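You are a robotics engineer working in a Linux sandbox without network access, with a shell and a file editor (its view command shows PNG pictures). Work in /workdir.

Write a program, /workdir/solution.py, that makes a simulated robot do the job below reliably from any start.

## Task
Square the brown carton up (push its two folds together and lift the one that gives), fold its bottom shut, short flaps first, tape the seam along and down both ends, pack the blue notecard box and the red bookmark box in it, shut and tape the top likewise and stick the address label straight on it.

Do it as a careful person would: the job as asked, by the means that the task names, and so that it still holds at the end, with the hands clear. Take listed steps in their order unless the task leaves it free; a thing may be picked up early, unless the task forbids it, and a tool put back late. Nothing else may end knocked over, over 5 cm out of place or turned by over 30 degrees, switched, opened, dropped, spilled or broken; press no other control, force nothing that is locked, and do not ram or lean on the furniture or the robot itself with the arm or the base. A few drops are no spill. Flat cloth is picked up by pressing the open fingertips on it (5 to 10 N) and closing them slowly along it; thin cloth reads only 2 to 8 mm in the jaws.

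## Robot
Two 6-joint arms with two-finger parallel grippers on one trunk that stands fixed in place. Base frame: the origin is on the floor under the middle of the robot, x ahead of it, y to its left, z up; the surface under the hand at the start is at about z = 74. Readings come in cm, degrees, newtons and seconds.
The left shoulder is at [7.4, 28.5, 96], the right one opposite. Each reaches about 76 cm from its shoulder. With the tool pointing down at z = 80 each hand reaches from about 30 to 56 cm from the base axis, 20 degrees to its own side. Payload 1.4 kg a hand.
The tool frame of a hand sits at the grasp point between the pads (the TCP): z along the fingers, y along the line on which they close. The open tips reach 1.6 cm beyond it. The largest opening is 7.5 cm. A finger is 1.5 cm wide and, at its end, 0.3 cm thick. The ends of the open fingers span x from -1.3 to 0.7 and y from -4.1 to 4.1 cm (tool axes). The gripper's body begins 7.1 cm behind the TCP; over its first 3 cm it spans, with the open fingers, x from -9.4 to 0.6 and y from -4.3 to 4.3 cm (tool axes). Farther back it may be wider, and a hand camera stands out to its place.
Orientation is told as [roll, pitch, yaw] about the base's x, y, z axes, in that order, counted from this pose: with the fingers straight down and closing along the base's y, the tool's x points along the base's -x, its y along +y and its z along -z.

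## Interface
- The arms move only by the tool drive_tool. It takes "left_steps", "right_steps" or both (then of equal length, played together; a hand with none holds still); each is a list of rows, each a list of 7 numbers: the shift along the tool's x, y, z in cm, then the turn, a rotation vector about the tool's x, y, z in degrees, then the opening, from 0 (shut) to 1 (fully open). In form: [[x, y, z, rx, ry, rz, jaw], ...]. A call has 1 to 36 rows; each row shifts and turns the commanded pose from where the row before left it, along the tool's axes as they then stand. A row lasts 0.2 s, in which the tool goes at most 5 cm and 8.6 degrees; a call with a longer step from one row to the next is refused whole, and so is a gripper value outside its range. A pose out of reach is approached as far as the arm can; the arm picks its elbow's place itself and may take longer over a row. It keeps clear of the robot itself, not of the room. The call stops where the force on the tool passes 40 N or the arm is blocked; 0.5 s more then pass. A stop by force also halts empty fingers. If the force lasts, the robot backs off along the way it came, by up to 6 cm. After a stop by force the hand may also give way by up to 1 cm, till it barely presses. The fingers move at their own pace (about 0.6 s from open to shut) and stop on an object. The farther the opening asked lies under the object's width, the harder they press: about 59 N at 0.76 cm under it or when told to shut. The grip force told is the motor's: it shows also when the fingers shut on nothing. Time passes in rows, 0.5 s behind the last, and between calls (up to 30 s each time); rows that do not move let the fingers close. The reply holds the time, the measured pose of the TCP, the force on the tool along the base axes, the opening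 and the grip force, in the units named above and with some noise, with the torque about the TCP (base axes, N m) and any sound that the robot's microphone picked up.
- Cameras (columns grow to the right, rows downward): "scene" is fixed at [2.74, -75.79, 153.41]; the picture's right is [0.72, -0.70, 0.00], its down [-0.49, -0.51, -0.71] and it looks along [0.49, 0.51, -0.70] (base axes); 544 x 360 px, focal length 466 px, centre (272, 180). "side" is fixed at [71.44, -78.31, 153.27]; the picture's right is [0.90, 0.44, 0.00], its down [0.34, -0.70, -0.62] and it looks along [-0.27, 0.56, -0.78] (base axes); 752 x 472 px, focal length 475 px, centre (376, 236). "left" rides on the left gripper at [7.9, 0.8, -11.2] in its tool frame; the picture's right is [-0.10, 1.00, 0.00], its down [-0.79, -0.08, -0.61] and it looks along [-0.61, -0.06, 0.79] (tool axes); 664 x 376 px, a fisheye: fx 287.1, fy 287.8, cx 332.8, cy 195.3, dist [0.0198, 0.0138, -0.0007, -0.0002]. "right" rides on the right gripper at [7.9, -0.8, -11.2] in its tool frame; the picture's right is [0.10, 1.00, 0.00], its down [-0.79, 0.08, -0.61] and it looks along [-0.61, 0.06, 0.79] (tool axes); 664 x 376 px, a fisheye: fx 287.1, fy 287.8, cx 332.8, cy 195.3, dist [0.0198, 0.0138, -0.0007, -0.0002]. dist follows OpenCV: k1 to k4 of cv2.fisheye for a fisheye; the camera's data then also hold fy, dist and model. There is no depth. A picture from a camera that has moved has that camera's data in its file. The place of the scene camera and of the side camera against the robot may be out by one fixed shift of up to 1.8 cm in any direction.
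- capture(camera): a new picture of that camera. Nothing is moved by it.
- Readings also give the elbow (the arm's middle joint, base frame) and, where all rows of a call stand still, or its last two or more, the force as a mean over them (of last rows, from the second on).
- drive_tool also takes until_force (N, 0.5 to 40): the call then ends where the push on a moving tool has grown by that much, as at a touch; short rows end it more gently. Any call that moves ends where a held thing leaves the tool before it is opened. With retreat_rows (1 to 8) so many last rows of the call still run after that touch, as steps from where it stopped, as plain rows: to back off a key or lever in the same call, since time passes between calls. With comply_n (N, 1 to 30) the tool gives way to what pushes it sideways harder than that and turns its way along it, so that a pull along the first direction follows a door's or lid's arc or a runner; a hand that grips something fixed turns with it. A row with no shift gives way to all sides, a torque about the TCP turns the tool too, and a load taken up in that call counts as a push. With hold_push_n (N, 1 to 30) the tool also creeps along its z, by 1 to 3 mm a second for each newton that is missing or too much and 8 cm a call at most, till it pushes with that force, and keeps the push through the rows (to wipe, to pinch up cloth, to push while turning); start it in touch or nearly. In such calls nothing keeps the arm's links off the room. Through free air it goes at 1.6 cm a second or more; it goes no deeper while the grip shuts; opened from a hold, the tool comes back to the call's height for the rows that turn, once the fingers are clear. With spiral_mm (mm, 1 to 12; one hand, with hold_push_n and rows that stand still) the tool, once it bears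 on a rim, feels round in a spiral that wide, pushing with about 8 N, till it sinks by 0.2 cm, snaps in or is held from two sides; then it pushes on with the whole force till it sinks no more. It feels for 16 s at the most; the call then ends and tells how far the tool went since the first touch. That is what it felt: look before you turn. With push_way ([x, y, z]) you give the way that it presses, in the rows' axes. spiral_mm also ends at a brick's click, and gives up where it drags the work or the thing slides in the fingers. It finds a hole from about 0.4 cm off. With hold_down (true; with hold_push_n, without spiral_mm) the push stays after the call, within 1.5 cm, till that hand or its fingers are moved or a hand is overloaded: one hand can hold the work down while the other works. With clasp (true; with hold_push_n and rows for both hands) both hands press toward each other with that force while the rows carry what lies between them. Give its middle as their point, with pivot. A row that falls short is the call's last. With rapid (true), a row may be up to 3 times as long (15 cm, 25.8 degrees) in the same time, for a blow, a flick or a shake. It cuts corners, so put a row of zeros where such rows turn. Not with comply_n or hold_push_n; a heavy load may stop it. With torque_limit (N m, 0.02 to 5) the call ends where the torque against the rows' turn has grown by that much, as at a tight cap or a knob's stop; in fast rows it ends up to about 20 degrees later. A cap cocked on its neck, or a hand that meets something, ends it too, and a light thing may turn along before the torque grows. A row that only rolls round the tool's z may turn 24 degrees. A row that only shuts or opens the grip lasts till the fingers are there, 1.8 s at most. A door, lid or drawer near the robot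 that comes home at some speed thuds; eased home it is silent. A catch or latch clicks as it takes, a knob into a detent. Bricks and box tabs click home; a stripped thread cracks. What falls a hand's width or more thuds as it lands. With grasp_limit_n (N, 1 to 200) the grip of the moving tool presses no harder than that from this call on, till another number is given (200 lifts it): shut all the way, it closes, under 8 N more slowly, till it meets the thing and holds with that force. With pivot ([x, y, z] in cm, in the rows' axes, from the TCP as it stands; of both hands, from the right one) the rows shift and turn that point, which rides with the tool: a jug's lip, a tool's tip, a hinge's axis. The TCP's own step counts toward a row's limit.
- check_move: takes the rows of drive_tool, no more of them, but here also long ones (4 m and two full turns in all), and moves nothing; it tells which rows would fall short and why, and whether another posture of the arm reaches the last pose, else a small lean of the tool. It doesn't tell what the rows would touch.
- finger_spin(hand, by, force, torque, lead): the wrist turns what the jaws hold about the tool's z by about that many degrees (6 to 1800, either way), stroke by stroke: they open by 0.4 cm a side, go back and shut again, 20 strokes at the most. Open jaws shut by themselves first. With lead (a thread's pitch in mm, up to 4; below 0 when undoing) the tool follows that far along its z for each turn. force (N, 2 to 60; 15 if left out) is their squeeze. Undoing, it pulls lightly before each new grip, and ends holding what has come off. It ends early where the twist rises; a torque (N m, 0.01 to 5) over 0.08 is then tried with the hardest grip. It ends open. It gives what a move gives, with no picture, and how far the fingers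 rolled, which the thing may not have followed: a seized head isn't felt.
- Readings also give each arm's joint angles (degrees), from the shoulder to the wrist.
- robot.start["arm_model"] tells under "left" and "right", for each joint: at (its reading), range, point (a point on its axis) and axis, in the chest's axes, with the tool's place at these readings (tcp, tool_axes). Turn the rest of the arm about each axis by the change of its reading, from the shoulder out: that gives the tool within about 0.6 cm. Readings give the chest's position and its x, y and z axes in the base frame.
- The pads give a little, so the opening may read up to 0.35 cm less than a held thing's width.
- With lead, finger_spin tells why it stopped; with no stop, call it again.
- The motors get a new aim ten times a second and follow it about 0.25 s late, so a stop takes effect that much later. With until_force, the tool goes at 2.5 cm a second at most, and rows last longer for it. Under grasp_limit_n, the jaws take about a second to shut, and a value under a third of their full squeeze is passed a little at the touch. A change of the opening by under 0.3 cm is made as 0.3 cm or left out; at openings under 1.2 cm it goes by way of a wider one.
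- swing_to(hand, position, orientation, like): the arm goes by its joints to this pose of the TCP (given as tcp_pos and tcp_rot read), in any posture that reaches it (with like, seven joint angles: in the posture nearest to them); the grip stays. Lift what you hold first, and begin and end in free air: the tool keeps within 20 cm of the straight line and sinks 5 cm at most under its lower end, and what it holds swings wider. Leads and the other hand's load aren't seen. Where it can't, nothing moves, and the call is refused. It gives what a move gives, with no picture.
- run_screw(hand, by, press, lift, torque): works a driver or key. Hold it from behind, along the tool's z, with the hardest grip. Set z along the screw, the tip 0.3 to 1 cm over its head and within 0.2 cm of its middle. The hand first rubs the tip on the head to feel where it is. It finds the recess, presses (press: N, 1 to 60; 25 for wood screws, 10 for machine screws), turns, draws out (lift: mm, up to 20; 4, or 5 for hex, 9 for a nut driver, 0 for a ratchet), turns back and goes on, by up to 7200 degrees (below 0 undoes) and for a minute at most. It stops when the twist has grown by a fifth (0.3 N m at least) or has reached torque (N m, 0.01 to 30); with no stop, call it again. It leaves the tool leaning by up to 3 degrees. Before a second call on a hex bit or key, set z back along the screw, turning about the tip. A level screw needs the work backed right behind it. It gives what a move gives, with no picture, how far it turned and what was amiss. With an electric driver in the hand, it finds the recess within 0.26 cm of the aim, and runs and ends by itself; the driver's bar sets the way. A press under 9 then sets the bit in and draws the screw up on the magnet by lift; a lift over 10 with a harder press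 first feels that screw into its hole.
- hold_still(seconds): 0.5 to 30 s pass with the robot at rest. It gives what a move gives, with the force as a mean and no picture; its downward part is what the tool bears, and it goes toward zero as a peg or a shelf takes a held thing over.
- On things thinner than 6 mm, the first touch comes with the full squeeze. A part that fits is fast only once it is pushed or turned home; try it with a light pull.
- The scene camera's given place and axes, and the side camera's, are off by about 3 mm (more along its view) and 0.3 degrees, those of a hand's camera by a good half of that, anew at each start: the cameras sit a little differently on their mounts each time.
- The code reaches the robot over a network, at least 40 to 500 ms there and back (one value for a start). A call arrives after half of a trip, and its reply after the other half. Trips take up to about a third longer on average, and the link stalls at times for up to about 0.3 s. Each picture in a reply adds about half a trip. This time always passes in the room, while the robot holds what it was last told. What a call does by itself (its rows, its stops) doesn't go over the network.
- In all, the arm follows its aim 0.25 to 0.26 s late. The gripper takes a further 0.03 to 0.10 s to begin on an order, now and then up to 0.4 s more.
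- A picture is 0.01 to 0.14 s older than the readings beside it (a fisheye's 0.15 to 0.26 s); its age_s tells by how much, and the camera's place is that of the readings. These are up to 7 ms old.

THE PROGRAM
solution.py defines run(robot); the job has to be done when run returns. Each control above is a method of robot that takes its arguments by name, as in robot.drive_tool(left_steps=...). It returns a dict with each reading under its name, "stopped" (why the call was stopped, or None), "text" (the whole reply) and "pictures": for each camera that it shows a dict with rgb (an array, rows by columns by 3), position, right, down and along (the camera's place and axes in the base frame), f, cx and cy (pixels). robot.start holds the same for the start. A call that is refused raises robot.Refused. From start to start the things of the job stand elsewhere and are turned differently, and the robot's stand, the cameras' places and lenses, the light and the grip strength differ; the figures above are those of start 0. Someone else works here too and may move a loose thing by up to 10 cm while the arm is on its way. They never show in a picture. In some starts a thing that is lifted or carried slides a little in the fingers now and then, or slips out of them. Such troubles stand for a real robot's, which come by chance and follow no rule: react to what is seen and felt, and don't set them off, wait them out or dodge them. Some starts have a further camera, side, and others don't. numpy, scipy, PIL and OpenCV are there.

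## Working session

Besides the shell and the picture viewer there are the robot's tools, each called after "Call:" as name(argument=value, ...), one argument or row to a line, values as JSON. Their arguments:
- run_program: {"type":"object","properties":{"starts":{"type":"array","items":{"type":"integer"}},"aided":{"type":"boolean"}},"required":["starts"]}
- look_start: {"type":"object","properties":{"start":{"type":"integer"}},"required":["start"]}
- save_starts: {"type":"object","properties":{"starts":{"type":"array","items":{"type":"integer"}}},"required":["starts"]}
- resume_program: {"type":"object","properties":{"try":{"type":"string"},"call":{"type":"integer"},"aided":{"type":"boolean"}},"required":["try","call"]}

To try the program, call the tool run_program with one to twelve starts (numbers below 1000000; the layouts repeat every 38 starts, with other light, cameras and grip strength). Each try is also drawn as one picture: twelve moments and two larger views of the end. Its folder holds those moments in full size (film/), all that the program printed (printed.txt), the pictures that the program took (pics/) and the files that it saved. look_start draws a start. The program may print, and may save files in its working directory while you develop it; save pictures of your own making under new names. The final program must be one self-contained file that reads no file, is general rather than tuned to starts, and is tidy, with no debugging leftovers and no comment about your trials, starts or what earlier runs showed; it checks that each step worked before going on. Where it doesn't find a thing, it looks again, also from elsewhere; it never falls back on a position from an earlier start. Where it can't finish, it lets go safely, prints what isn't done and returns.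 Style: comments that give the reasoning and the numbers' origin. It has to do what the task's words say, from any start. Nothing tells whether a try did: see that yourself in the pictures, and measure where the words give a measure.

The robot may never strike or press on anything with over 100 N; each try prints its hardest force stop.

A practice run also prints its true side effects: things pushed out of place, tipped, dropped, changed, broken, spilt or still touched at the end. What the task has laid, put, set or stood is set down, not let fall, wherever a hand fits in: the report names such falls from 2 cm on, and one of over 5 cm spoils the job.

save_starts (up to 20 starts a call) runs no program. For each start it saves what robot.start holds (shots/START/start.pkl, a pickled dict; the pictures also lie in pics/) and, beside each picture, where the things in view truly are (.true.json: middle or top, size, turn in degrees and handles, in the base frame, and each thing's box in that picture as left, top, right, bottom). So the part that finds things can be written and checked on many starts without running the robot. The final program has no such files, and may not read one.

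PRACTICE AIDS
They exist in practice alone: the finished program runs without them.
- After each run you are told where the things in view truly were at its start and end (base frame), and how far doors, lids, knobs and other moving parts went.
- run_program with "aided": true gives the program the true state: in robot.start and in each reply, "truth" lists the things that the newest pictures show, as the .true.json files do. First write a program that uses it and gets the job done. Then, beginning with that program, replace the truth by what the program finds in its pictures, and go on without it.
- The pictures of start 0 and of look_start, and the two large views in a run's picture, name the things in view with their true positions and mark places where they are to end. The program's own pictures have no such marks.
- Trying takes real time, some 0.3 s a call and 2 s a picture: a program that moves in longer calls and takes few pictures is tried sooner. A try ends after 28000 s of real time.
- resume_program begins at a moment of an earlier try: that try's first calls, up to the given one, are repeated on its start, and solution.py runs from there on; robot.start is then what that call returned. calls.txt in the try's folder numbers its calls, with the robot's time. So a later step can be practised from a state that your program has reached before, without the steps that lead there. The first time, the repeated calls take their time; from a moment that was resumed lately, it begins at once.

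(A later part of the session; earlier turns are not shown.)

```bash
cd /workdir; cat src/60_square.py src/65_flaps.py src/70_tape.py src/90_job.py
```

```text
# ---------------------------------------------------------------- squaring the carton up

def opened(flat, corner):
    """The lying tube at another corner angle, its lower wall where it was."""
    return lying_carton(flat.place + level(flat.yaw) * WIDTH / 2 * (cos(flat.corner) - cos(corner)), flat.yaw, corner)


# Ways to hold the hands at the folds: the slant against the carton's length, and the roll.
AT_FOLDS = {"left": list(product((180, 155, 205), (-90, 90))), "right": list(product((-20, 0, 20), (90, -90)))}


def on_fold(flat, hand, style, corner, push=0.0, lift=2.0):
    """The left fingertips against the left fold; the right fold in the notch of the right ones.

    The right hand pushes along the short wall, which keeps the fold in the notch, and lifts it with
    the 2 N that the four creases take.
    """
    d, lower = level(flat.yaw), flat.walls()[0][3]
    out, onwards = Z * sin(corner) - d * cos(corner), Z * cos(corner) + d * sin(corner)
    force, (slant, roll) = lift * onwards - push * out, style
    if hand == "left":
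        return tips_at(lower + d * LENGTH / 2, pointing(flat.yaw + slant, 33, roll), 0,
                       -d * (force @ d) - (2 + 0.1 * push) * Z)
    tilt = np.interp(corner, (30, 70, 90, 120), (35, 52, 45, 30))
    return tips_at(lower - d * LENGTH / 2 + (WIDTH - 0.1) * out, pointing(flat.yaw + slant, tilt, roll), 0.13, force)


def together(poses):
    """From a list of both hands' aims to each hand's list."""
    return {hand: [pose[hand] for pose in poses] for hand in poses[0]}


def beside_fold(flat, hand, style, height):
    aim = on_fold(flat, hand, style, 0)
    return Aim(aim.place + level(flat.yaw) * (2 if hand == "left" else -2) + height * Z, aim.turn, aim.jaw)


def ease_at_fold(work, flat, hand, style):
    way = [beside_fold(flat, hand, style, height) for height in (0, 5)]
    way += [on_fold(flat, hand, style, corner) for corner in ((45, 90, 115, 140) if hand == "right" else ())]
    return min(work.ease(flat, **{hand: way}), work.over_table(way[0].tip) - 1)


def square_up(work, push):
    arms, flat = work.arms, work.carton
    styles = {hand: choose("square the carton up", AT_FOLDS[hand],
                           lambda style: ease_at_fold(work, flat, hand, style)) for hand in HANDS}

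    def ways(steps, hands=HANDS):
        return {hand: [on_fold(flat, hand, styles[hand], *step) for step in steps] for hand in hands}

    work.travel(**{hand: beside_fold(flat, hand, styles[hand], 5) for hand in HANDS})
    # The tips slide up to the folds on the table, so that they meet both layers.
    arms.move(step=1.5, **{hand: replace(beside_fold(flat, hand, styles[hand], -0.1), force=-2 * Z) for hand in HANDS})
    arms.move(step=0.7, **ways([(0, 2, -2), (0, 12, -2)]))
    # The flat carton buckles at about 14 N, and then takes less and less.
    arms.move(step=0.8, turn=3, **ways([(3, 12, 0), (7, push, 0.5), (15, push, 1), (25, 11, 2), (40, 8, 2),
                                        (55, 6, 2), (70, 5, 2), (90, 5, 1.5)]))
    work.note(opened(flat, 90))
    arms.move(left=beside_fold(flat, "left", styles["left"], 2))
    work.rest("left")
    # The creases spring back by about 50 degrees, so the tube is leant over as far as it goes.
    arms.move(step=0.8, turn=3, **ways([(100, 5, 1.5), (115, 5, 1.5), (128, 4, 1.5), (140, 3, 1.5), (130, 1, 0),
                                        (115, 0, 0), (100, 0, 0)], ["right"]))
    arms.move(right=arms.aim["right"].shifted(5 * Z))
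    work.note(opened(flat, 80))


def tipped(place, yaw, angle, corner):
    """The tube with its near end raised from lying (0 degrees) to standing (90)."""
    d = level(yaw)
    return Carton(place, turned(d * angle) @ np.c_[d, Z, np.cross(d, Z)], corner)


def raising(lying, standing):
    """The carton on its way from lying to standing, 2.5 cm clear of the table."""
    way = []
    for k in np.linspace(0, 1, 7):
        place = lying.place + k * (standing.place - lying.place)
        place[2] = TABLE + 2.5 + (standing.place[2] - TABLE) * sin(90 * k) + (lying.place[2] - TABLE) * cos(90 * k)
        way.append(replace(tipped(place, lying.yaw + k * wrap(standing.yaw - lying.yaw), 90 * k, lying.corner),
                           upper=lying.upper))
    return way


# Ways to pinch a flap for raising: the hand, its slant off the tube's axis, its droop, and how far
# along the flap it goes towards its own side.
PINCHES = [("left", 55, 20, 0), ("left", 55, 35, 5), ("left", 70, 35, 5), ("right", 55, 20, 0)]


def pinching_long(carton, pinch, lying, jaw=0):
    """On the uppermost flap at the near end, from the hand's own side.

    As far as the tube is lying, the fingers droop against the flap, to keep the hand off the trunk.
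    That leaves the flap bent out by 8 degrees, which the standing pose allows for.
    """
    (hand, slant, droop, along), (d, n, u) = pinch, carton.turn.T
    side, droop = d if hand == "left" else -d, 8 + lying * (droop - 8)
    point = carton.walls()[0][2] - (CREASE[2] + FLAP[2] - 2.5) * u + along * side
    return tips_at(point, axes((u * cos(droop) - n * sin(droop)) * cos(slant) - side * sin(slant), side), jaw)


def taking_long(lying, pinch):
    on = pinching_long(lying, pinch, 1, 0.5)
    return [on.shifted(1.5 * Z - 5 * lying.turn[:, 2]), on]


def standing_way(pinch, lying, standing):
    """Aims for: the open fingers off the flap, on it, the raising, setting down, drawing off."""
    poses = raising(lying, standing)
    way = [pinching_long(pose, pinch, k) for pose, k in zip(poses, np.linspace(1, 0, len(poses)))]
    last = way[-1].shifted(-2.6 * Z)
    return [*taking_long(lying, pinch), *way, last, replace(last, jaw=0.5).backed(6)]


def stand_up(work, places):
    """Raise the lying tube by a long flap and stand it at the first of the places that suits."""
    arms, lying = work.arms, work.carton

    def rate(candidate):
        standing, pinch = candidate
        return min(work.ease(without=["carton"], **{pinch[0]: standing_way(pinch, lying, standing)}),
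                   *(work.gap_round(pose) + 1.5 for pose in raising(lying, standing)[1:]))

    standing, pinch = choose("stand the carton up", ((place, pinch) for place in places for pinch in PINCHES), rate)
    hand, (off, on, *way, down, away) = pinch[0], standing_way(pinch, lying, standing)
    work.travel(**{hand: off})
    arms.move(**{hand: on})
    check(0.05 < arms.grip(hand, 0) < 1, "the fingers have missed the flap")
    arms.load[hand] = Load(1.0, (lying.place - on.place) @ on.turn)
    arms.move(turn=5, **{hand: way})
    arms.move(step=1, **{hand: down})
    arms.load[hand] = Load()
    arms.grip(hand, 0.5)
    arms.move(**{hand: away})
    # The lower long wall is now the near one.
    work.note(replace(standing, corner=180 - lying.corner))


def pressing(flat, spots, force=0.0, before=None):
    """Shut fingertips on spots of the flat carton. The table holds it back with 0.4 of their force."""
    aims = {}
    for hand, (spot, turn) in spots.items():
        point = flat.place + flat.turn @ spot
        pull = np.zeros(3) if before is None else point - before.place - before.turn @ spot
        pull = 0.4 * pull / max(np.linalg.norm(pull), 0.3)
        aims[hand] = tips_at(vec(*point[:2], TABLE + 1), turn, 0, force * (pull - Z))
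    return aims


def sliding(flat, goal, share=1.0):
    change = vec(*(goal.place - flat.place)[:2], wrap(goal.yaw - flat.yaw))
    return [flat.slid(k * change) for k in np.linspace(0, share, 7)]


def drags(flat, goal):
    """Ways to drag the carton towards the goal: two hands can turn it, one can only shift it."""
    shifted = laid(flat, *goal.place[:2], flat.yaw)
    single = [(sliding(flat, shifted), {"right": (np.zeros(3), pointing(20, tilt))}) for tilt in (10, 35)]
    double = []
    for share, across, tilt in product((1, 0.6, 0.3), (90, 115, 65, 140), (30, 50)):
        way = sliding(flat, goal, share)
        spot = 9 * level(across) @ way[3].turn
        double.append((way, {"left": (spot, pointing(-50, tilt)), "right": (-spot, pointing(35, 25))}))
    return single + double if abs(wrap(goal.yaw - flat.yaw)) < 8 else double + single


def bring_flat(work):
    """Drag the flat carton to where both hands can square it up and one can then raise it."""
    arms = work.arms

    def ease_at(flat):
        tube, room = opened(flat, 80), min(work.gap_round(flat) + 1.5, work.over_table(flat.place) - 4)
        tests = [(AT_FOLDS[hand], partial(ease_at_fold, work, flat, hand)) for hand in HANDS]
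        tests += [(PINCHES, lambda pinch: work.ease(tube, **{pinch[0]: taking_long(tube, pinch)}))]
        for styles, rate in tests:
            if room > 0:
                room = min(room, roomiest(styles, rate, ample=3)[1])
        return room

    def swept(way):
        # A tight place at the start is no reason to stay there.
        return min(work.gap_round(pose) + 2 + max(0, 1 - work.gap_round(way[0])) for pose in way[1:])

    for _ in range(6):
        flat = work.find(work.carton, work.look_at("right", work.carton.place, 38) + work.picture(*work.eyes.fixed))
        if ease_at(flat) > 1.5:
            return
        spots = sorted(product(work.edge + np.arange(8, 30, 2.5), range(-34, -8, 3), range(60, 125, 10)),
                       key=lambda s: np.linalg.norm([*(s[:2] - flat.place[:2]), 0.3 * wrap(s[2] - flat.yaw)]))
        goal, room = roomiest((laid(flat, *spot) for spot in spots),
                              lambda goal: min(ease_at(goal), swept(sliding(flat, goal)) + 0.5), ample=3)
        if ease_at(flat) > room - 0.8:
            return
        way, spots = choose("drag the carton", drags(flat, goal), lambda drag: min(
            swept(drag[0]), work.ease(flat, **together([pressing(pose, drag[1]) for pose in drag[0]]))))
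        work.travel(**{hand: aim.shifted(5 * Z) for hand, aim in pressing(flat, spots).items()})
        arms.move(step=1.5, **together([pressing(flat, spots, force) for force in (0, 6)]))
        arms.move(step=1, **together([pressing(pose, spots, 6, before) for before, pose in zip(way, way[1:])]))
        arms.move(**{hand: [aim, aim.shifted(6 * Z)] for hand, aim in pressing(way[-1], spots).items()})
        work.note(way[-1])
    raise Failed("the flat carton does not come to where it can be squared up")


# ---------------------------------------------------------------- folding the flaps

# The flap that each hand folds: the left hand the left short one and the near long one.
SHORT, LONG = {"left": 0, "right": 1}, {"left": 2, "right": 3}


def on_flap(carton, k, turn, angle, force=0.0, jaw=0.35, radius=5.3):
    """The flap between the open fingers, the outer one's pad pushing it over."""
    hinge, inward = carton.hinge(k)
    pad = -np.sign(inward @ turn[:, 1]) * jaw * OPENING / 2 * Y
    onwards = inward * cos(angle) - Z * sin(angle)
    point = hinge + radius * (inward * sin(angle) + Z * cos(angle)) - 0.2 * onwards
    return replace(tips_at(point - turn @ pad, turn, jaw, force * onwards), contact=TIP + pad)


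def astride(carton, k, turn, radius, jaw):
    hinge, inward = carton.hinge(k)
    return tips_at(hinge + radius * (inward * sin(carton.upper[k]) + Z * cos(carton.upper[k])), turn, jaw)


# Ways to hold a hand at a short flap: its tilt along the crease and, for reach, its lean inwards.
AT_SHORTS = [(25, 0), (10, 0), (40, 0), (25, 10), (25, 20), (10, 20), (40, 20), (25, 30)]


def short_turn(carton, hand, style, angle=0):
    """The jaws close across the flap. Deep in the carton the fingers lean, to keep off its rim."""
    inward = carton.hinge(SHORT[hand])[1]
    lean = turned(np.cross(inward, Z) * np.interp(angle, (0, 100), (style[1], 20)))
    return lean @ pointing(heading(inward) + (90 if hand == "left" else -90), style[0])


def on_short(carton, hand, style, angle, force=None):
    # A short flap gives at 5.5 N; past 100 degrees less of the push is lost to friction.
    force = np.interp(angle, (60, 100), (5.5, 4.5)) if force is None else force
    return on_flap(carton, SHORT[hand], short_turn(carton, hand, style, angle), angle, force)


def over_short(carton, hand, style, radius=5.2, jaw=0):
    return astride(carton, SHORT[hand], short_turn(carton, hand, style), radius, jaw)


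def short_style(work, hand, found, goal):
    """The best way for that hand to take its short flap and fold it at the goal, and the room left."""
    def rate(style):
        way = [over_short(goal, hand, style, 9, 0.7)] + [on_short(goal, hand, style, a) for a in (0, 45, 90, 137)]
        return min(work.ease(replace(goal, upper=SHUT), **{hand: way}),
                   work.ease(replace(found, upper=SHUT), **{hand: over_short(found, hand, style, 9, 0.7)}) + 1)

    return roomiest(AT_SHORTS, rate)


def flap_angle(work, hand, k):
    """How far the finger that pushes the flap has truly got."""
    tool, (hinge, inward) = work.arms.measured(hand), work.carton.hinge(k)
    out = tool.place + tool.turn @ work.arms.aim[hand].contact - hinge
    return np.degrees(np.arctan2(out @ inward, out[2]))


def take_flaps(work, over, on):
    """Come down astride two flaps and pinch them."""
    work.travel(**over)
    work.arms.move(step=1.5, **{hand: replace(on[hand], jaw=over[hand].jaw) for hand in HANDS})
    work.arms.move(**on)
    work.arms.move(**on)
    check(all(0.05 < work.arms.width(hand) < 1 for hand in HANDS), "the fingers have missed a flap")


def slide_by_flaps(work, goal, pinching):
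    """Slide the carton, held by two flaps, to the goal and make it square on the way."""
    found = work.carton
    way = [pinching(replace(pose, corner=corner))
           for pose, corner in zip(sliding(found, goal), np.linspace(found.corner, 90, 7))]
    work.arms.move(step=1, turn=3, **{hand: [aim.shifted(0.3 * Z) for aim in aims] + aims[-1:]
                                      for hand, aims in together(way).items()})
    return work.note(replace(found, place=goal.place, turn=goal.turn, corner=90))


def fold_shorts(work, goal):
    arms, found = work.arms, work.carton
    styles = {hand: short_style(work, hand, found, goal)[0] for hand in HANDS}

    def pinching(carton, *how):
        return {hand: over_short(carton, hand, styles[hand], *how) for hand in HANDS}

    def folding(steps, hands=HANDS):
        return {hand: [on_short(carton, hand, styles[hand], *step) for step in steps] for hand in hands}

    take_flaps(work, pinching(found, 9, 0.7), pinching(found))
    carton = slide_by_flaps(work, goal, pinching)
    # The short flaps pass between the long ones only while the tube is square. So the jaws open
    # under load, lest it spring back, and the left hand holds on until the right flap is well in.
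    held = {hand: replace(arms.aim[hand], force=5.5 * carton.hinge(SHORT[hand])[1]) for hand in HANDS}
    arms.move(step=1, **held)
    first = [[8], [16], [25]]
    arms.move(step=1, **folding(first, ["right"]))
    arms.move(step=1, **folding(first, ["left"]))
    # A flap springs back by 55 degrees, so it has to be folded as far as it goes, to 137.
    for steps in ([[35], [45], [60], [75], [90]], [[105], [120], (137, 9)]):
        arms.move(step=1, **folding(steps))
        reached = min(flap_angle(work, hand, SHORT[hand]) for hand in HANDS)
        if reached < 75:
            break
    arms.move(**{hand: way + [over_short(carton, hand, styles[hand], 9, 0.35)]
                 for hand, way in folding([(min(reached, angle), 0) for angle in (120, 90, 60)]).items()})
    work.note(replace(carton, upper=vec(82, 82, 0, 0)))
    check(reached > 125, "the short flaps have not gone in")


# Ways to hold a hand at its long flap, coming along the crease from its own end: slant and tilt.
# The left hand pinches its flap, so it must not slant.
AT_LONGS = {"left": [(180, 50), (180, 35), (180, 62)], "right": list(product((-10, -25, -40), (50, 35)))}


def long_turn(carton, style):
    return pointing(carton.yaw + style[0], style[1])


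def top_of(carton):
    """The middle of the seam when the upper flaps are shut."""
    return carton.place + (CREASE[2] + CARD / 2) * Z


def bending_near(carton, style, angle, force=0.0, jaw=0):
    """The near long flap pinched and turned about its crease.

    The crease takes 55 N cm. With 11 N downwards along a line 5 cm inside it, the hand gives
    that moment, and the carton neither slides nor tips.
    """
    hinge, inward = carton.hinge(LONG["left"])
    swing = turned(np.cross(Z, inward) * angle)
    aim = tips_at(hinge + swing @ (4.2 * Z), swing @ long_turn(carton, style), jaw, -force * Z)
    return replace(aim, contact=(hinge + 4 * Z + np.interp(angle, (0, 12), (0, 5)) * inward - aim.place) @ aim.turn)


def near_way(carton, style):
    """The left hand's aims: over its flap, astride it, bending it, pushing it shut, holding both."""
    turn, k = long_turn(carton, style), LONG["left"]
    shutting = [on_flap(carton, k, turn, angle, force, radius=6).shifted(back * level(carton.yaw))
                for angle, force, back in ((45, 7, 0), (60, 7, 1), (75, 6, 2), (90, 6, 3))]
    return (astride(carton, k, turn, 9, 0.6), astride(carton, k, turn, 4.2, 0.6),
            [bending_near(carton, style, angle, 11) for angle in range(0, 41, 8)], shutting, across_seam(carton, style, 10))


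def far_way(carton, style):
    """The right hand's aims: over its short flap, on it, over its long flap, pushing that shut."""
    turn, k, d = long_turn(carton, style), LONG["right"], level(carton.yaw)
    spot = top_of(carton) - 5.5 * d - 1.5 * carton.hinge(k)[1]
    steps = ((-30, 0, 0), (0, 2, 0), (10, 7, 0), (25, 7, 0), (45, 7, 1), (65, 7, 2), (80, 7, 3), (90, 8, 4))
    shutting = [on_flap(carton, k, turn, angle, force, 0, np.interp(angle, (25, 65), (6, 5))).shifted(-back * d)
                for angle, force, back in steps]
    return tips_at(spot + 9 * Z, turn, 0), tips_at(spot - 1.3 * Z, turn, 0, -1.5 * Z), shutting[0].shifted(4 * Z), shutting


def across_seam(carton, style, force):
    """One finger on each long flap, on the half of the seam that is taped last."""
    return tips_at(top_of(carton) + 3 * level(carton.yaw), long_turn(carton, style), 0.35, -force * Z)


def chain(*parts):
    return [aim for part in parts for aim in (part if isinstance(part, list) else [part])]


def long_style(work, carton, hand):
    way = near_way if hand == "left" else far_way
    return roomiest(AT_LONGS[hand], lambda style: work.ease(replace(carton, upper=SHUT), **{hand: chain(*way(carton, style))}))


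def fold_longs(work):
    """Fold the long flaps and keep the left hand on both.

    The short flaps stand some 10 degrees proud, and a long flap would wedge on their edges. With
    one of them held down, the tube gives enough for it to pass the other.
    """
    arms, carton = work.arms, work.carton
    over, down, bending, near, holding = near_way(carton, long_style(work, carton, "left")[0])
    above, pressing_short, across, far = far_way(carton, long_style(work, carton, "right")[0])
    work.travel(left=over, right=above)
    arms.move(step=1.5, left=down)
    check(0.05 < arms.grip("left", 0) < 1, "the fingers have missed a flap")
    arms.move(step=1.5, left=bending[0], right=pressing_short)
    for aim in bending: arms.move(step=1, turn=3, left=aim)
    arms.move(right=[above, across, far[0]])
    # The left hand takes up the right one's push.
    for aim in far: arms.move(step=1, right=aim, left=replace(bending[-1], force=-11 * Z - aim.force * (1, 1, 0)))
    for aim in [*near, holding]: arms.move(step=1, left=aim)
    arms.move(right=[replace(far[-1], force=np.zeros(3)), far[-1].backed(7)])
    work.note(replace(carton, upper=SHUT))
    check(arms.measured("left").tip[2] < top_of(carton)[2] + 1.3, "the long flaps have not shut")


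# ---------------------------------------------------------------- taping

# In the gun's frame: the roller that presses the tape on.
ROLLER, ROLLER_RADIUS = vec(14.25, -5.15, 0), 1.1
# From the carton's middle to the roller's, when it runs on an end wall.
ON_WALL = (LENGTH + CARD) / 2 + ROLLER_RADIUS


def gun_on(carton, along, up, lean):
    """The gun with its roller so far along and above the seam's middle, its handle leaning ahead."""
    d = level(carton.yaw)
    nose, back = -Z * cos(lean) - d * sin(lean), Z * sin(lean) - d * cos(lean)
    turn = np.c_[nose, back, np.cross(nose, back)]
    return replace(GUN, place=top_of(carton) + along * d + up * Z - turn @ ROLLER, turn=turn)


def rolling(carton, grip, steps):
    """Aims for steps of: along, up, lean, push along, push down."""
    return [grip.aim(gun_on(carton, along, up, lean), 0, ahead * level(carton.yaw) - down * Z, ROLLER)
            for along, up, lean, ahead, down in steps]


UP_THE_WALL = ((-16, -5, -35, 0, 0), (-ON_WALL, -5, -35, 1, 0), (-ON_WALL, -5, -35, 5, 0), (-ON_WALL, -2, -30, 5, 0),
               (-ON_WALL, 0, -20, 4, 0), (-11, 1.3, -10, 2, 1), (-9, 1.1, 0, 1, 4), (-8, 1.1, 5, 1, 7), (-4, 1.1, 10, 2, 7))
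ALONG_THE_TOP = ((2, 1.1, 25, 2, 8), (8, 1.1, 42, 2, 8))
DOWN_THE_WALL = ((10.2, 1.1, 46, 1, 5), (11.4, 0.8, 48, -1, 3), (ON_WALL, -0.5, 48, -5, 1), (ON_WALL, -5.5, 48, -5, 2))
CUTTING = ((ON_WALL, -5.5, 30, -5, 0), (16, -4, 30, 0, 0))


def steadying(carton, hold, force=0.0):
    """The shut left fingers on the far flap, clear of the tape, against the gun's push on the last wall."""
    along, towards, tilt, roll = hold
    return tips_at(top_of(carton) + carton.turn @ vec(along, -5.3, 0), pointing(towards, tilt, roll), 0,
                   force * (0.25 * level(carton.yaw) - Z))


HOLDS = list(product((-2, 3, -6), (-90, -115), (60, 70), (-45, 0)))


def ease_of_hold(work, carton, grip, hold):
    way = rolling(carton, grip, ALONG_THE_TOP[-1:] + DOWN_THE_WALL + CUTTING)
    return work.ease(replace(carton, upper=SHUT), without=[GUN.name], loads={"right": grip.load(GUN)}, left=steadying(carton, hold), right=way)




# ---------------------------------------------------------------- the job

def square(work):
    for push in (17, 24):
        bring_flat(work)
        square_up(work, push)
        if work.inspect((1, 1, 4, 12)).corner > 65:
            return
    raise Failed("the carton does not stay open")


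def folding_places(work, on_flaps):
    """Places for the standing carton at which both hands reach its short flaps, best first."""
    spots = sorted(product(work.edge + np.arange(9, 28, 2), range(-24, 5, 2), (120, 110, 100, 90)),
                   key=lambda s: np.linalg.norm((vec(s) - (42, -14, 120)) * (1, 1, 0.2)))
    for x, y, yaw in spots:
        carton = standing_carton((x, y), yaw, on_flaps)
        if work.over_table(carton.box().corners()) > 0 and work.gap_round(carton) > 2 \
                and min(short_style(work, hand, carton, carton)[1] for hand in HANDS) > 2:
            yield carton
```

```bash
cd /workdir; cat dev/harness.py; cat x/e.py; cat lg pv vw; ls runs | tail -12
```

```text
# ================= dev harness (never part of the final program) =================
import sys,os,glob,pickle,copy,dataclasses,time
sys.path.insert(0,'/workdir/dev')
import lib
np.set_printoptions(precision=2,suppress=True,linewidth=170)
LIVE=os.getcwd().startswith('/workdir/runs')
def freeze(o):
    if dataclasses.is_dataclass(o) or isinstance(o,View): return ('__dc__',type(o).__name__,freeze(vars(o)))
    if isinstance(o,dict): return {k:freeze(v) for k,v in o.items()}
    if isinstance(o,(list,tuple)): return type(o)(freeze(v) for v in o)
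    return o
def thaw(o):
    if isinstance(o,tuple) and len(o)==3 and isinstance(o[0],str) and o[0]=='__dc__':
        c=globals()[o[1]]; x=c.__new__(c); x.__dict__.update(thaw(o[2])); return x
    if isinstance(o,dict): return {k:thaw(v) for k,v in o.items()}
    if isinstance(o,(list,tuple)): return type(o)(thaw(v) for v in o)
    return o
def state(w):
    cut=lambda o,*k:{n:v for n,v in vars(o).items() if n not in k}
    return freeze((cut(w,'robot','arms','eyes'),cut(w.arms,'robot','reply','random'),cut(w.eyes,'robot','arms')))
class Spy:
    def __init__(s,robot):
        s.robot=robot; s.start=robot.start; s.Refused=robot.Refused; s.T={}; s.work=None; s.r=robot.start; s.n=0; s.off=np.zeros(3); s.note(robot.start)
    def note(s,r):
        for t in r.get('truth',[]) or []: s.T[t['name']]=t
        if 't' in r: s.r=r
        if LIVE and s.work:
            with open('states.pkl','ab') as f: pickle.dump((s.n,{k:v for k,v in s.r.items() if k not in('pictures','text','truth')},s.T,s.off,state(s.work)),f)
        if r.get('stopped'): print(f'   #{s.n} STOP',r['stopped'])
        if r.get('heard'): print(f'   #{s.n} HEARD',r['heard'])
        for k in r:
            if 'reach' in k or 'short' in k: print(f'   #{s.n} SHORT',k,r[k])
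        return r
    def __getattr__(s,n):
        def call(**kw): r=getattr(s.robot,n)(**kw); s.n+=1; return s.note(r)
        return call
def states(run,start='*'):
    o={}
    with open(glob.glob(f'/workdir/runs/{run:03d}_start{start}')[0]+'/states.pkl','rb') as f:
        while True:
            try: x=pickle.load(f); o[x[0]]=x
            except EOFError: return o
def begin(robot,run=None,call=None,start='*'):
    global S,ARMS,W
    if LIVE: sys.stdout=open('log.txt','w',buffering=1)
    S=Spy(robot)
    if run is None: W=Work(S)
    else:
        S.n,r,T,S.off,stt=states(run,start)[call]; S.T={**T,**S.T}
        if not LIVE: robot.resume(r,thaw(stt)[1]['command']); S.start=S.r=robot.start
        W=Work.__new__(Work); W.robot=S; W.arms=Arms(S); W.eyes=Eyes.__new__(Eyes); W.eyes.robot,W.eyes.arms=S,W.arms
        for o,d in zip((W,W.arms,W.eyes),thaw(stt)): o.__dict__.update(d)
    S.work=W; ARMS=W.arms
    take=W.eyes.take
    def keep(c):
        v=take(c)
        if LIVE and W.table is not None:
            os.makedirs('views',exist_ok=True); d={k:x for k,x in vars(v).items() if k!='rgb'}; d['hidden']=np.packbits(v.hidden); d['rgb']=cv2.imencode('.png',v.rgb)[1]
            pickle.dump(d,open(f'views/{S.n:04d}_{c}.pkl','wb'))
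        return v
    Eyes.take_=getattr(Eyes,'take_',Eyes.take); take=lambda c:Eyes.take_(W.eyes,c); Eyes.take=lambda s,c:keep(c)
    return W
def mark(tag):
    S.note({}); print(f"== {tag}: call {S.n} t={S.r['t']:.0f} cpu={time.process_time():.0f}")
def cap(*cs):
    if not LIVE: return
    return [W.eyes.take(c) for c in cs if c in HANDS or c in W.eyes.fixed]
def f1(v): return '['+' '.join(f'{x:.1f}' for x in v)+']'
NAMES={'tape gun':'red tape gun','label':'address label'}
def offset():
    S.off=np.mean([W.things[n].place-S.T[NAMES.get(n,n)]['centre'] for n in(GUN.name,GOODS[0].name,GOODS[1].name) if NAMES.get(n,n) in S.T] or [np.zeros(3)],axis=0)*(1,1,0); print('offset',f1(S.off))
def tr(n):
    t=S.T.get(NAMES.get(n,n)); k=W.things[n]
    if t: print('  ',n,'believed',f1(k.place),f'{k.yaw:.0f}','true',f1(vec(t['centre'])+S.off),t.get('yaw'),'tilt',t.get('tilt'))
def tframe():
    """truth: centre, long axis d (right->left wall), n (front->back), u (bottom->top)"""
    g=lambda n:vec(S.T['brown carton '+n]['centre'])+S.off
    L,R=g('left wall'),g('right wall'); c=(L+R)/2
    return c,unit(L-R),unit(g('back wall')-c),-unit(S.T['brown carton back wall']['axis'])
def ang(n): return S.T['brown carton '+n]['now']
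def st(tag='',hands=HANDS,carton=True):
    o=f'#{S.n} {tag}'
    if carton and 'brown carton right wall' in S.T and 'brown carton left wall' in S.T and 'brown carton back wall' in S.T:
        c,d,n,u=tframe(); g=lambda n:f"{S.T.get('brown carton '+n,{}).get('now',np.nan):.0f}"
        o+=f" c{f1(c)} hd{heading(d):.0f} dz{d[2]:.2f} th{np.degrees(np.arctan2(-u[2],u@np.cross(d,Z))):.0f} sh{g('left wall')} B:"+','.join(g(w+' bottom flap') for w in('left','right','front','back'))+' T:'+','.join(g(w+' top flap') for w in('left','right','front','back'))
    for h in([hands] if isinstance(hands,str) else hands):
        m=ARMS.measured(h)
        o+=f" {h[0].upper()} e{f1(m.tip-ARMS.aim[h].tip)} F{f1(push(h))} w{S.r[h+'_grip_width']:.1f}"
    print(o)
def bel():
    k=W.carton; print('   believed',f1(k.place),f'hd{k.yaw:.0f} corner{k.corner:.0f}',k.upper.round(),k.lower.round())
def push(h):
    """force that the tool exerts at its tip, from how far the joints trail the command"""
    m,c=ARMS.reading(h),ARMS.command[h]; q=joints_for(BELIEVED[h],m.place,m.turn); P=Posture(BELIEVED[h],q)
    tau=(joints_for(BELIEVED[h],c.place,c.turn)-q)*STIFFNESS
    J=vec([P.torques(e,m.place+m.turn@ARMS.aim[h].contact) for e in np.eye(3)]).T; w=1/vec(100,100,100,30,30,30)
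    return np.linalg.lstsq(J*w[:,None],tau*w,rcond=None)[0]
def trace(hands=HANDS):
    """log the state after every call of Arms.move"""
    Arms.move_=getattr(Arms,'move_',Arms.move)
    def move(s,*a,**k):
        r=Arms.move_(s,*a,**k)
        if hands and sys._getframe(1).f_code.co_name!='travel': st(sys._getframe(1).f_code.co_name[:8],[h for h in hands if h in k])
        return r
    Arms.move=move
def tapes(): print('  ',[{k:v for k,v in t.items() if k!='box'} for n,t in S.T.items() if 'tape' in n and n!='red tape gun'])
def why(w,*T,loads=None,without=(),**ways):
    """what limits Work.ease"""
    a=w.arms; o=[]; B=[]; touched=[t.name for t in T]+list(without)
    names=['trunk','mast','wallx','wally']+[n for n in w.things if n not in touched]; boxes=list(TRUNK)+w.boxes('table',*touched)
    near=[('table',w.table)]+[(t.name,t.box()) for t in T]
    for h,way in ways.items():
        way=way if isinstance(way,list) else [way]; q=vec([a.joints(h,x) for x in way]); s=np.minimum(q-LOWEST,HIGHEST-q); i,j=np.unravel_index(s.argmin(),s.shape); o.append((s.min()/4,f'{h[0]}J{j+1}={q[i,j]:.0f}@{i}'))
        c,r=a.balls(h,q,max(x.jaw or 0 for x in way),(loads or {}).get(h)); B.append((c,r))
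        for n,b in zip(names,boxes):
            g=b.distance(c)-r
            if n in('trunk','mast'): g[:,:2]=99
            i,j=np.unravel_index(g.argmin(),g.shape); o.append((g.min(),f'{h[0]}b{j}-{n[:7]}@{i}'))
        for n,b in near:
            g=b.distance(c[:,:ABOVE_FINGERS])-r[:ABOVE_FINGERS]+2; i,j=np.unravel_index(g.argmin(),g.shape); o.append((g.min(),f'{h[0]}b{j}~{n[:7]}@{i}'))
    if len(B)==2: g=gap_between(*B); o.append((g.min(),f'twin@{g.argmin()}'))
    return ' '.join(f'{t}:{v:.1f}' for v,t in sorted(o)[:2])
def run(robot):
    w=begin(robot,60,178); trace(); c=w.carton
    print('>',[long_style(w,c,h) for h in HANDS])
    fold_longs(w); cap('scene'); bel(); st(); mark('longs')
    g=pick(w,'right',GUN.name,lambda t:TAPING); tr(GUN.name); mark('gun')
    w.arms.move(step=1,right=w.arms.aim['right'].shifted(4*Z)); cap('right','scene'); mark('lifted')
#!/bin/bash
d=$(ls -d /workdir/runs/* | tail -1); [ -n "$1" ] && d=$(ls -d /workdir/runs/$(printf %03d $1)_*)
cat $d/log.txt
#!/usr/bin/env python3
"""pv RUN cam[,cam] n [cols] [scale]: the last n raw pictures"""
import sys; sys.path.insert(0,'/workdir/dev')
from lib import *
a=sys.argv[1:]; ps=[p['rgb'] for c in a[1].split(',') for p in pics(a[0],c)[-int(a[2]):]]
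k=float(a[4]) if len(a)>4 else 1
save('/workdir/v/a.png',tile([cv2.resize(p,None,fx=k,fy=k,interpolation=cv2.INTER_AREA) for p in ps],int(a[3]) if len(a)>3 else 2))
#!/usr/bin/env python3
"""vw RUN cam n x y z fov [px]: the last n pictures of that camera, centred on a point"""
import sys; sys.path.insert(0,'/workdir/dev')
from lib import *
a=sys.argv[1:]; n=int(a[2]); px=int(a[7]) if len(a)>7 else 400
ps=[p for c in a[1].split(',') for p in pics(a[0],c)[-n:]]
save('/workdir/v/a.png',tile([look(p,A([float(v) for v in a[3:6]]),float(a[6]),px) for p in ps],min(len(ps),1300//px)))
054_start18
054_start20
054_start37
054_start5
055_start18
056_start18
057_start18
058_start18
059_start18
060_start18
061_start18
062_start18
```

```bash
cd /workdir; ./lg 62; ./lg 61 | tail -30; ./lg 60 | tail -40
```

```text
> [((180, 50), np.float64(6.89324257428977)), ((-40, 50), np.float64(5.93944072885324))]
#181 fold_lon c[41.9 -13.8 86.1] hd118 dz0.00 th90 sh87 B:85,79,1,-8 T:0,0,0,1 L e[0.2 -0.0 0.3] F[-0.0 -0.3 -0.4] w4.5
#182 grip c[42.1 -13.7 86.2] hd118 dz0.00 th90 sh87 B:78,79,0,-8 T:0,0,0,1 L e[0.1 -0.1 0.2] F[-0.1 0.1 -0.1] w0.2
#183 fold_lon c[42.1 -13.6 86.1] hd118 dz0.00 th90 sh87 B:78,103,0,-8 T:0,0,0,1 L e[0.0 -0.1 0.2] F[-0.2 0.1 -11.4] w0.2 R e[-0.0 0.1 0.1] F[0.2 0.1 -1.7] w0.0
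#184 fold_lon c[42.1 -13.6 86.1] hd118 dz0.00 th90 sh87 B:78,103,0,-8 T:0,0,0,1 L e[0.0 -0.1 0.2] F[-0.2 0.1 -11.5] w0.2
#185 fold_lon c[42.0 -13.5 86.2] hd118 dz0.00 th90 sh89 B:79,103,8,-8 T:0,0,1,1 L e[0.1 -0.1 0.2] F[-0.2 0.1 -11.4] w0.2
#186 fold_lon c[41.7 -13.5 86.1] hd118 dz0.00 th90 sh90 B:79,103,16,-8 T:0,0,2,-0 L e[-0.2 -0.2 0.2] F[-0.1 0.4 -11.3] w0.2
#187 fold_lon c[41.2 -13.8 86.1] hd116 dz0.00 th90 sh91 B:80,103,24,-8 T:0,0,5,-1 L e[-0.6 -0.5 0.1] F[0.3 1.3 -10.9] w0.2
#188 fold_lon c[40.7 -14.0 86.2] hd115 dz-0.00 th90 sh93 B:81,104,32,-8 T:0,0,8,-1 L e[-1.1 -0.7 0.2] F[0.6 2.5 -10.6] w0.2
#189 fold_lon c[40.3 -14.3 86.1] hd114 dz0.00 th89 sh93 B:83,104,40,-8 T:0,0,9,-1 L e[-1.5 -1.0 0.1] F[1.1 3.9 -10.1] w0.2
#190 fold_lon c[40.6 -13.9 86.1] hd114 dz0.00 th90 sh92 B:83,88,41,-8 T:0,0,4,1 R e[0.0 0.3 0.1] F[-0.2 -0.6 0.0] w0.0
#191 fold_lon c[40.6 -13.9 86.1] hd114 dz0.00 th90 sh92 B:83,88,41,-8 T:0,0,4,1 L e[-1.1 -0.6 0.1] F[0.7 2.3 -10.8] w0.2 R e[0.0 0.3 0.1] F[-0.3 -0.6 0.1] w0.0
#192 fold_lon c[40.8 -13.8 86.1] hd115 dz0.00 th90 sh92 B:83,88,42,3 T:0,0,3,1 L e[-0.9 -0.5 0.1] F[2.3 3.2 -10.8] w0.2 R e[0.3 0.5 0.1] F[-2.9 -2.7 0.8] w0.0
#193 fold_lon c[41.1 -13.7 86.1] hd115 dz0.00 th90 sh91 B:85,87,42,19 T:0,0,1,2 L e[-0.6 -0.3 0.1] F[6.3 5.0 -11.1] w0.3 R e[-0.4 0.2 -0.3] F[-5.9 -4.0 -0.4] w0.0
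#194 fold_lon c[41.0 -14.0 86.1] hd115 dz0.00 th90 sh89 B:87,85,42,22 T:0,0,2,1 L e[-0.7 -0.4 0.1] F[5.9 5.1 -10.9] w0.3 R e[0.8 0.2 0.1] F[-7.4 -4.4 -2.0] w0.0
#195 fold_lon c[40.8 -14.2 86.1] hd115 dz0.00 th90 sh89 B:87,85,42,23 T:0,0,4,-1 L e[-1.0 -0.5 0.0] F[4.9 4.9 -10.8] w0.2 R e[1.3 1.3 1.6] F[-6.5 -5.6 -6.2] w0.0
#196 fold_lon c[40.7 -14.3 86.1] hd115 dz0.00 th90 sh89 B:87,85,42,26 T:0,0,5,-1 L e[-1.1 -0.5 0.0] F[3.3 3.9 -10.7] w0.2 R e[1.4 2.2 3.1] F[-3.6 -4.8 -10.5] w0.0
#197 fold_lon c[40.8 -14.3 86.1] hd115 dz0.00 th90 sh89 B:87,86,42,30 T:0,0,5,-1 L e[-1.1 -0.6 0.1] F[1.8 3.1 -10.7] w0.2 R e[1.0 3.1 4.2] F[-0.9 -4.8 -13.1] w0.0
#198 fold_lon c[40.8 -14.2 86.1] hd115 dz0.00 th90 sh89 B:87,86,42,31 T:0,0,5,-1 L e[-1.1 -0.6 0.1] F[0.6 2.5 -10.6] w0.2 R e[1.2 3.7 4.8] F[0.2 -5.2 -14.4] w0.0
#199 fold_lon c[43.3 -14.0 86.1] hd105 dz0.00 th90 sh89 B:86,88,22,52 T:0,0,-1,2 L e[-2.0 0.0 -1.6] F[6.5 3.1 -3.9] w2.5
#200 fold_lon c[43.3 -14.0 86.1] hd105 dz0.00 th90 sh89 B:86,88,24,52 T:0,0,-1,2 L e[-2.3 -1.3 -0.4] F[5.7 3.9 -5.7] w2.5
#201 fold_lon c[43.3 -14.0 86.1] hd105 dz0.00 th90 sh89 B:86,88,25,52 T:0,0,-1,2 L e[-2.4 -2.5 1.0] F[4.4 4.4 -6.5] w2.5
#202 fold_lon c[43.2 -14.0 86.1] hd105 dz0.00 th90 sh89 B:86,88,26,53 T:0,0,-0,1 L e[-2.2 -3.5 2.6] F[3.4 4.1 -8.2] w2.5
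#203 fold_lon c[43.1 -14.0 86.1] hd105 dz0.00 th90 sh89 B:86,88,27,54 T:0,0,0,1 L e[-2.4 -3.1 2.6] F[4.0 2.3 -13.3] w2.5
#204 fold_lon c[44.1 -13.2 86.1] hd109 dz0.00 th90 sh89 B:86,86,28,28 T:0,0,-4,1 R e[0.2 0.6 0.3] F[-0.7 -1.5 0.2] w0.0
[((-2, -90, 60, -45), np.float64(-1.8)), ((-2, -90, 60, 0), np.float64(-1.8)), ((-2, -90, 70, -45), np.float64(-1.2)), ((-2, -90, 70, 0), np.float64(-1.6)), ((-2, -115, 60, -45), np.float64(-5.4)), ((-2, -115, 60, 0), np.float64(-5.4)), ((-2, -115, 70, -45), np.float64(-5.4)), ((-2, -115, 70, 0), np.float64(-5.4)), ((3, -90, 60, -45), np.float64(0.1)), ((3, -90, 60, 0), np.float64(-0.7)), ((3, -90, 70, -45), np.float64(0.5)), ((3, -90, 70, 0), np.float64(-1.0)), ((3, -115, 60, -45), np.float64(-5.4)), ((3, -115, 60, 0), np.float64(-5.4)), ((3, -115, 70, -45), np.float64(-5.4)), ((3, -115, 70, 0), np.float64(-1.3)), ((-6, -90, 60, -45), np.float64(-3.4)), ((-6, -90, 60, 0), np.float64(-4.0)), ((-6, -90, 70, -45), np.float64(-5.0)), ((-6, -90, 70, 0), np.float64(-3.2)), ((-6, -115, 60, -45), np.float64(-5.4)), ((-6, -115, 60, 0), np.float64(-5.4)), ((-6, -115, 70, -45), np.float64(-5.4)), ((-6, -115, 70, 0), np.float64(-5.4))]
rJ5=66@0:5.5 twin@8:5.5
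#181 fold_lon c[41.9 -13.8 86.1] hd118 dz0.00 th90 sh87 B:85,79,1,-8 T:0,0,0,0 L e[0.2 -0.0 0.2] F[-0.2 -0.1 -0.2] w4.5 R e[0.3 0.5 0.0] F[-1.0 -1.6 0.9] w4.5
#182 fold_lon c[40.7 -12.0 86.1] hd105 dz0.00 th90 sh88 B:80,79,2,-7 T:0,0,0,1 L e[-0.6 -0.4 0.0] F[0.5 0.9 0.2] w2.7 R e[0.6 0.1 0.3] F[-1.2 -0.6 0.3] w2.7
#183 fold_lon c[41.3 -11.5 86.1] hd101 dz0.00 th90 sh90 B:79,80,13,15 T:0,0,0,1 L e[0.3 0.1 -0.0] F[4.7 3.0 -0.7] w2.7 R e[-0.1 0.3 -0.0] F[-5.4 -3.6 -0.4] w2.7
#184 fold_lon c[41.4 -11.6 86.1] hd101 dz0.00 th90 sh90 B:79,80,15,16 T:0,0,0,1 L e[-0.1 -0.1 -0.0] F[7.6 4.4 -2.1] w2.7 R e[0.4 0.4 -0.0] F[-9.0 -5.8 -1.0] w2.7
#185 fold_lon c[41.3 -11.8 86.1] hd99 dz0.00 th90 sh90 B:79,80,16,17 T:0,0,0,1 L e[-1.2 -0.8 0.2] F[10.2 5.5 -5.2] w2.7 R e[1.2 0.4 0.3] F[-11.8 -7.2 -3.2] w2.7
#186 fold_lon c[41.3 -11.9 86.1] hd98 dz0.00 th90 sh90 B:80,80,16,17 T:0,0,0,0 L e[-1.8 -1.1 0.4] F[12.1 5.8 -8.1] w2.7 R e[1.8 0.5 0.5] F[-13.8 -8.2 -5.0] w2.7
#187 fold_lon c[41.3 -11.9 86.1] hd98 dz0.00 th90 sh90 B:80,80,17,18 T:0,0,0,0 L e[-2.0 -1.2 0.4] F[13.5 6.3 -9.9] w2.6 R e[2.0 0.4 0.4] F[-15.4 -8.9 -6.2] w2.7
#188 fold_lon c[41.3 -11.9 86.1] hd98 dz0.00 th90 sh90 B:80,81,17,18 T:0,0,0,0 L e[-1.9 -1.1 0.3] F[14.7 7.2 -10.9] w2.6 R e[2.0 0.3 0.3] F[-16.8 -9.5 -7.0] w2.7
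#189 fold_lon c[41.3 -11.9 86.1] hd98 dz0.00 th90 sh90 B:81,81,18,19 T:0,0,0,-0 L e[-1.9 -1.1 0.3] F[16.0 8.2 -11.9] w2.6 R e[1.9 0.2 0.2] F[-18.2 -10.1 -8.0] w2.7
   #190 STOP stopped in row 3 (right hand): the arm was blocked (hand on the other arm); the commanded pose is now the measured one
#190 fold_lon c[41.5 -11.9 86.1] hd102 dz0.00 th90 sh88 B:80,80,7,7 T:0,0,0,-0 L e[0.0 0.0 0.0] F[0.0 0.0 0.0] w2.7 R e[0.0 0.0 0.0] F[0.0 0.0 0.0] w2.7
#191 fold_lon c[42.6 -12.5 86.1] hd86 dz0.00 th90 sh90 B:79,81,15,17 T:0,0,0,2 L e[-2.7 -4.3 4.6] F[5.4 2.1 -10.6] w2.7 R e[2.7 1.6 5.2] F[0.9 1.1 -14.0] w0.4
#192 fold_lon c[42.7 -12.5 86.1] hd86 dz0.00 th90 sh90 B:80,81,15,18 T:0,0,0,2 L e[-2.8 -3.9 4.6] F[6.3 0.0 -16.8] w2.8 R e[2.8 1.5 5.3] F[0.2 0.9 -9.5] w0.4
#193 fold_lon c[41.4 -15.9 86.6] hd76 dz0.00 th85 sh88 B:79,80,6,6 T:0,0,0,0 R e[2.9 2.0 2.1] F[-6.5 -6.8 0.3] w0.3
#142 stand_up c[42.5 -8.3 81.5] hd99 dz0.00 th0 sh78 B:0,-0,0,0 T:0,-0,0,0 L e[0.1 0.0 -0.0] F[-0.4 0.1 0.2] w3.8
#143 grip c[42.1 -8.4 81.6] hd96 dz-0.06 th2 sh59 B:0,-0,0,-29 T:0,-0,1,0 L e[0.7 -1.1 2.6] F[-2.4 2.2 -1.5] w0.3
#144 stand_up c[41.6 -13.6 87.9] hd120 dz-0.03 th85 sh71 B:0,-0,0,-12 T:0,-0,1,0 L e[0.0 0.1 0.1] F[0.1 -0.6 0.7] w0.2
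#145 stand_up c[41.9 -14.0 86.9] hd120 dz-0.06 th89 sh70 B:0,-0,0,-8 T:0,-0,2,0 L e[0.4 -0.1 1.2] F[0.4 -1.3 -0.8] w0.2
#146 grip c[42.0 -14.3 86.1] hd120 dz0.00 th90 sh70 B:0,-0,0,-8 T:0,0,2,0 L e[0.1 0.0 0.1] F[-0.0 -0.2 -0.2] w3.8
#147 stand_up c[42.0 -14.3 86.1] hd120 dz0.00 th90 sh70 B:0,-0,0,-8 T:0,0,2,0 L e[0.3 -0.3 -0.1] F[-1.0 1.4 1.0] w3.8
> [42.0 -14.0 86.2] 120
   believed [42.0 -14.2 86.2] hd121 corner110 [0. 0. 0. 0.] [0. 0. 0. 0.]
#156  c[42.0 -14.3 86.1] hd120 dz0.00 th90 sh70 B:0,-0,0,-8 T:0,0,2,0 L e[0.2 -0.2 -0.4] F[-0.9 0.5 1.3] w3.8 R e[-0.2 0.1 -0.2] F[-0.1 -0.1 0.6] w1.0
== stood: call 156 t=303 cpu=1
#159 take_fla c[42.0 -14.3 86.1] hd120 dz0.00 th90 sh70 B:0,-0,0,-8 T:0,0,2,0 L e[0.1 -0.3 -0.3] F[-0.4 0.4 1.2] w5.2 R e[-0.0 0.5 -0.1] F[0.0 -0.7 0.4] w5.3
#160 take_fla c[42.0 -14.3 86.2] hd122 dz0.00 th90 sh70 B:-7,2,0,-8 T:0,0,1,0 L e[-0.3 0.6 -0.5] F[0.4 -0.8 0.6] w0.2 R e[0.2 -0.1 -0.0] F[-0.5 0.4 0.4] w0.2
#161 take_fla c[42.0 -14.3 86.2] hd122 dz0.00 th90 sh70 B:-7,1,0,-8 T:0,0,1,0 L e[-0.3 0.6 -0.5] F[0.4 -0.8 0.6] w0.2 R e[0.2 -0.1 -0.0] F[-0.5 0.4 0.4] w0.2
#162 slide_by c[42.1 -13.9 86.3] hd121 dz-0.02 th90 sh89 B:-6,-0,0,-8 T:0,0,1,0 L e[-0.6 0.7 -0.5] F[0.8 -0.8 0.6] w0.2 R e[0.3 0.2 0.3] F[-0.2 0.0 -0.5] w0.2
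#163 fold_sho c[42.1 -14.1 86.2] hd121 dz-0.00 th90 sh89 B:-7,1,0,-8 T:0,0,1,0 L e[-0.7 0.5 -0.5] F[3.5 -5.2 0.6] w0.2 R e[0.2 0.2 0.1] F[-3.1 4.5 0.1] w0.2
#164 fold_sho c[42.1 -14.1 86.2] hd120 dz-0.00 th90 sh90 B:-7,28,0,-8 T:0,0,1,0 R e[0.1 0.1 -0.2] F[-2.9 4.2 -1.4] w2.7
#165 fold_sho c[41.8 -13.8 86.1] hd118 dz0.00 th90 sh88 B:23,28,0,-8 T:0,0,1,0 L e[-0.6 0.7 -0.4] F[3.1 -5.0 -2.2] w2.7
#166 fold_sho c[41.9 -13.8 86.1] hd118 dz0.00 th90 sh88 B:108,95,0,-8 T:0,0,1,0 L e[-0.7 0.9 -1.1] F[0.2 -0.6 -3.6] w2.7 R e[0.1 -0.1 -0.3] F[-0.5 0.0 -3.3] w2.7
#167 fold_sho c[41.9 -13.8 86.1] hd118 dz0.00 th90 sh88 B:143,144,2,-8 T:0,0,0,0 L e[-0.3 0.7 0.1] F[-2.3 4.5 -8.1] w2.6 R e[0.4 -0.7 -0.1] F[3.1 -3.9 -6.4] w2.6
#168 fold_sho c[41.9 -13.8 86.1] hd118 dz0.00 th90 sh87 B:85,79,1,-8 T:0,0,0,1 L e[0.1 -0.1 -0.5] F[-0.4 0.3 1.4] w2.7 R e[0.0 0.3 -0.0] F[-0.1 -0.5 0.2] w2.7
   believed [41.8 -13.7 86.2] hd118 corner93 [86. 80. -0. -9.] [0. 0. 0. 0.]
#178  c[41.9 -13.8 86.1] hd118 dz0.00 th90 sh87 B:85,79,1,-8 T:0,0,0,1 L e[-0.1 -0.0 -0.1] F[0.2 0.0 1.6] w2.7 R e[0.1 0.4 -0.1] F[-0.4 -0.9 1.1] w2.7
== shorts: call 178 t=348 cpu=3
> [42.0 -15.0 86.2] 128
#181 take_fla c[41.9 -13.8 86.1] hd118 dz0.00 th90 sh87 B:85,79,1,-9 T:0,0,0,0 L e[0.1 -0.1 0.3] F[-0.1 -0.1 -0.3] w4.5 R e[0.7 0.5 0.8] F[-1.2 -1.2 -0.4] w4.5
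#182 take_fla c[41.4 -12.6 86.1] hd118 dz0.00 th90 sh87 B:80,79,0,-11 T:0,-0,0,0 L e[-0.1 -0.1 0.1] F[0.2 0.1 -0.2] w0.2 R e[0.5 0.7 0.9] F[-0.7 -1.2 -0.8] w0.0
#183 take_fla c[41.4 -12.6 86.1] hd118 dz0.00 th90 sh87 B:80,79,0,-11 T:0,-0,0,0 L e[-0.1 -0.1 0.1] F[0.2 0.0 -0.2] w0.2 R e[0.5 0.7 0.8] F[-0.7 -1.2 -0.7] w0.0
```

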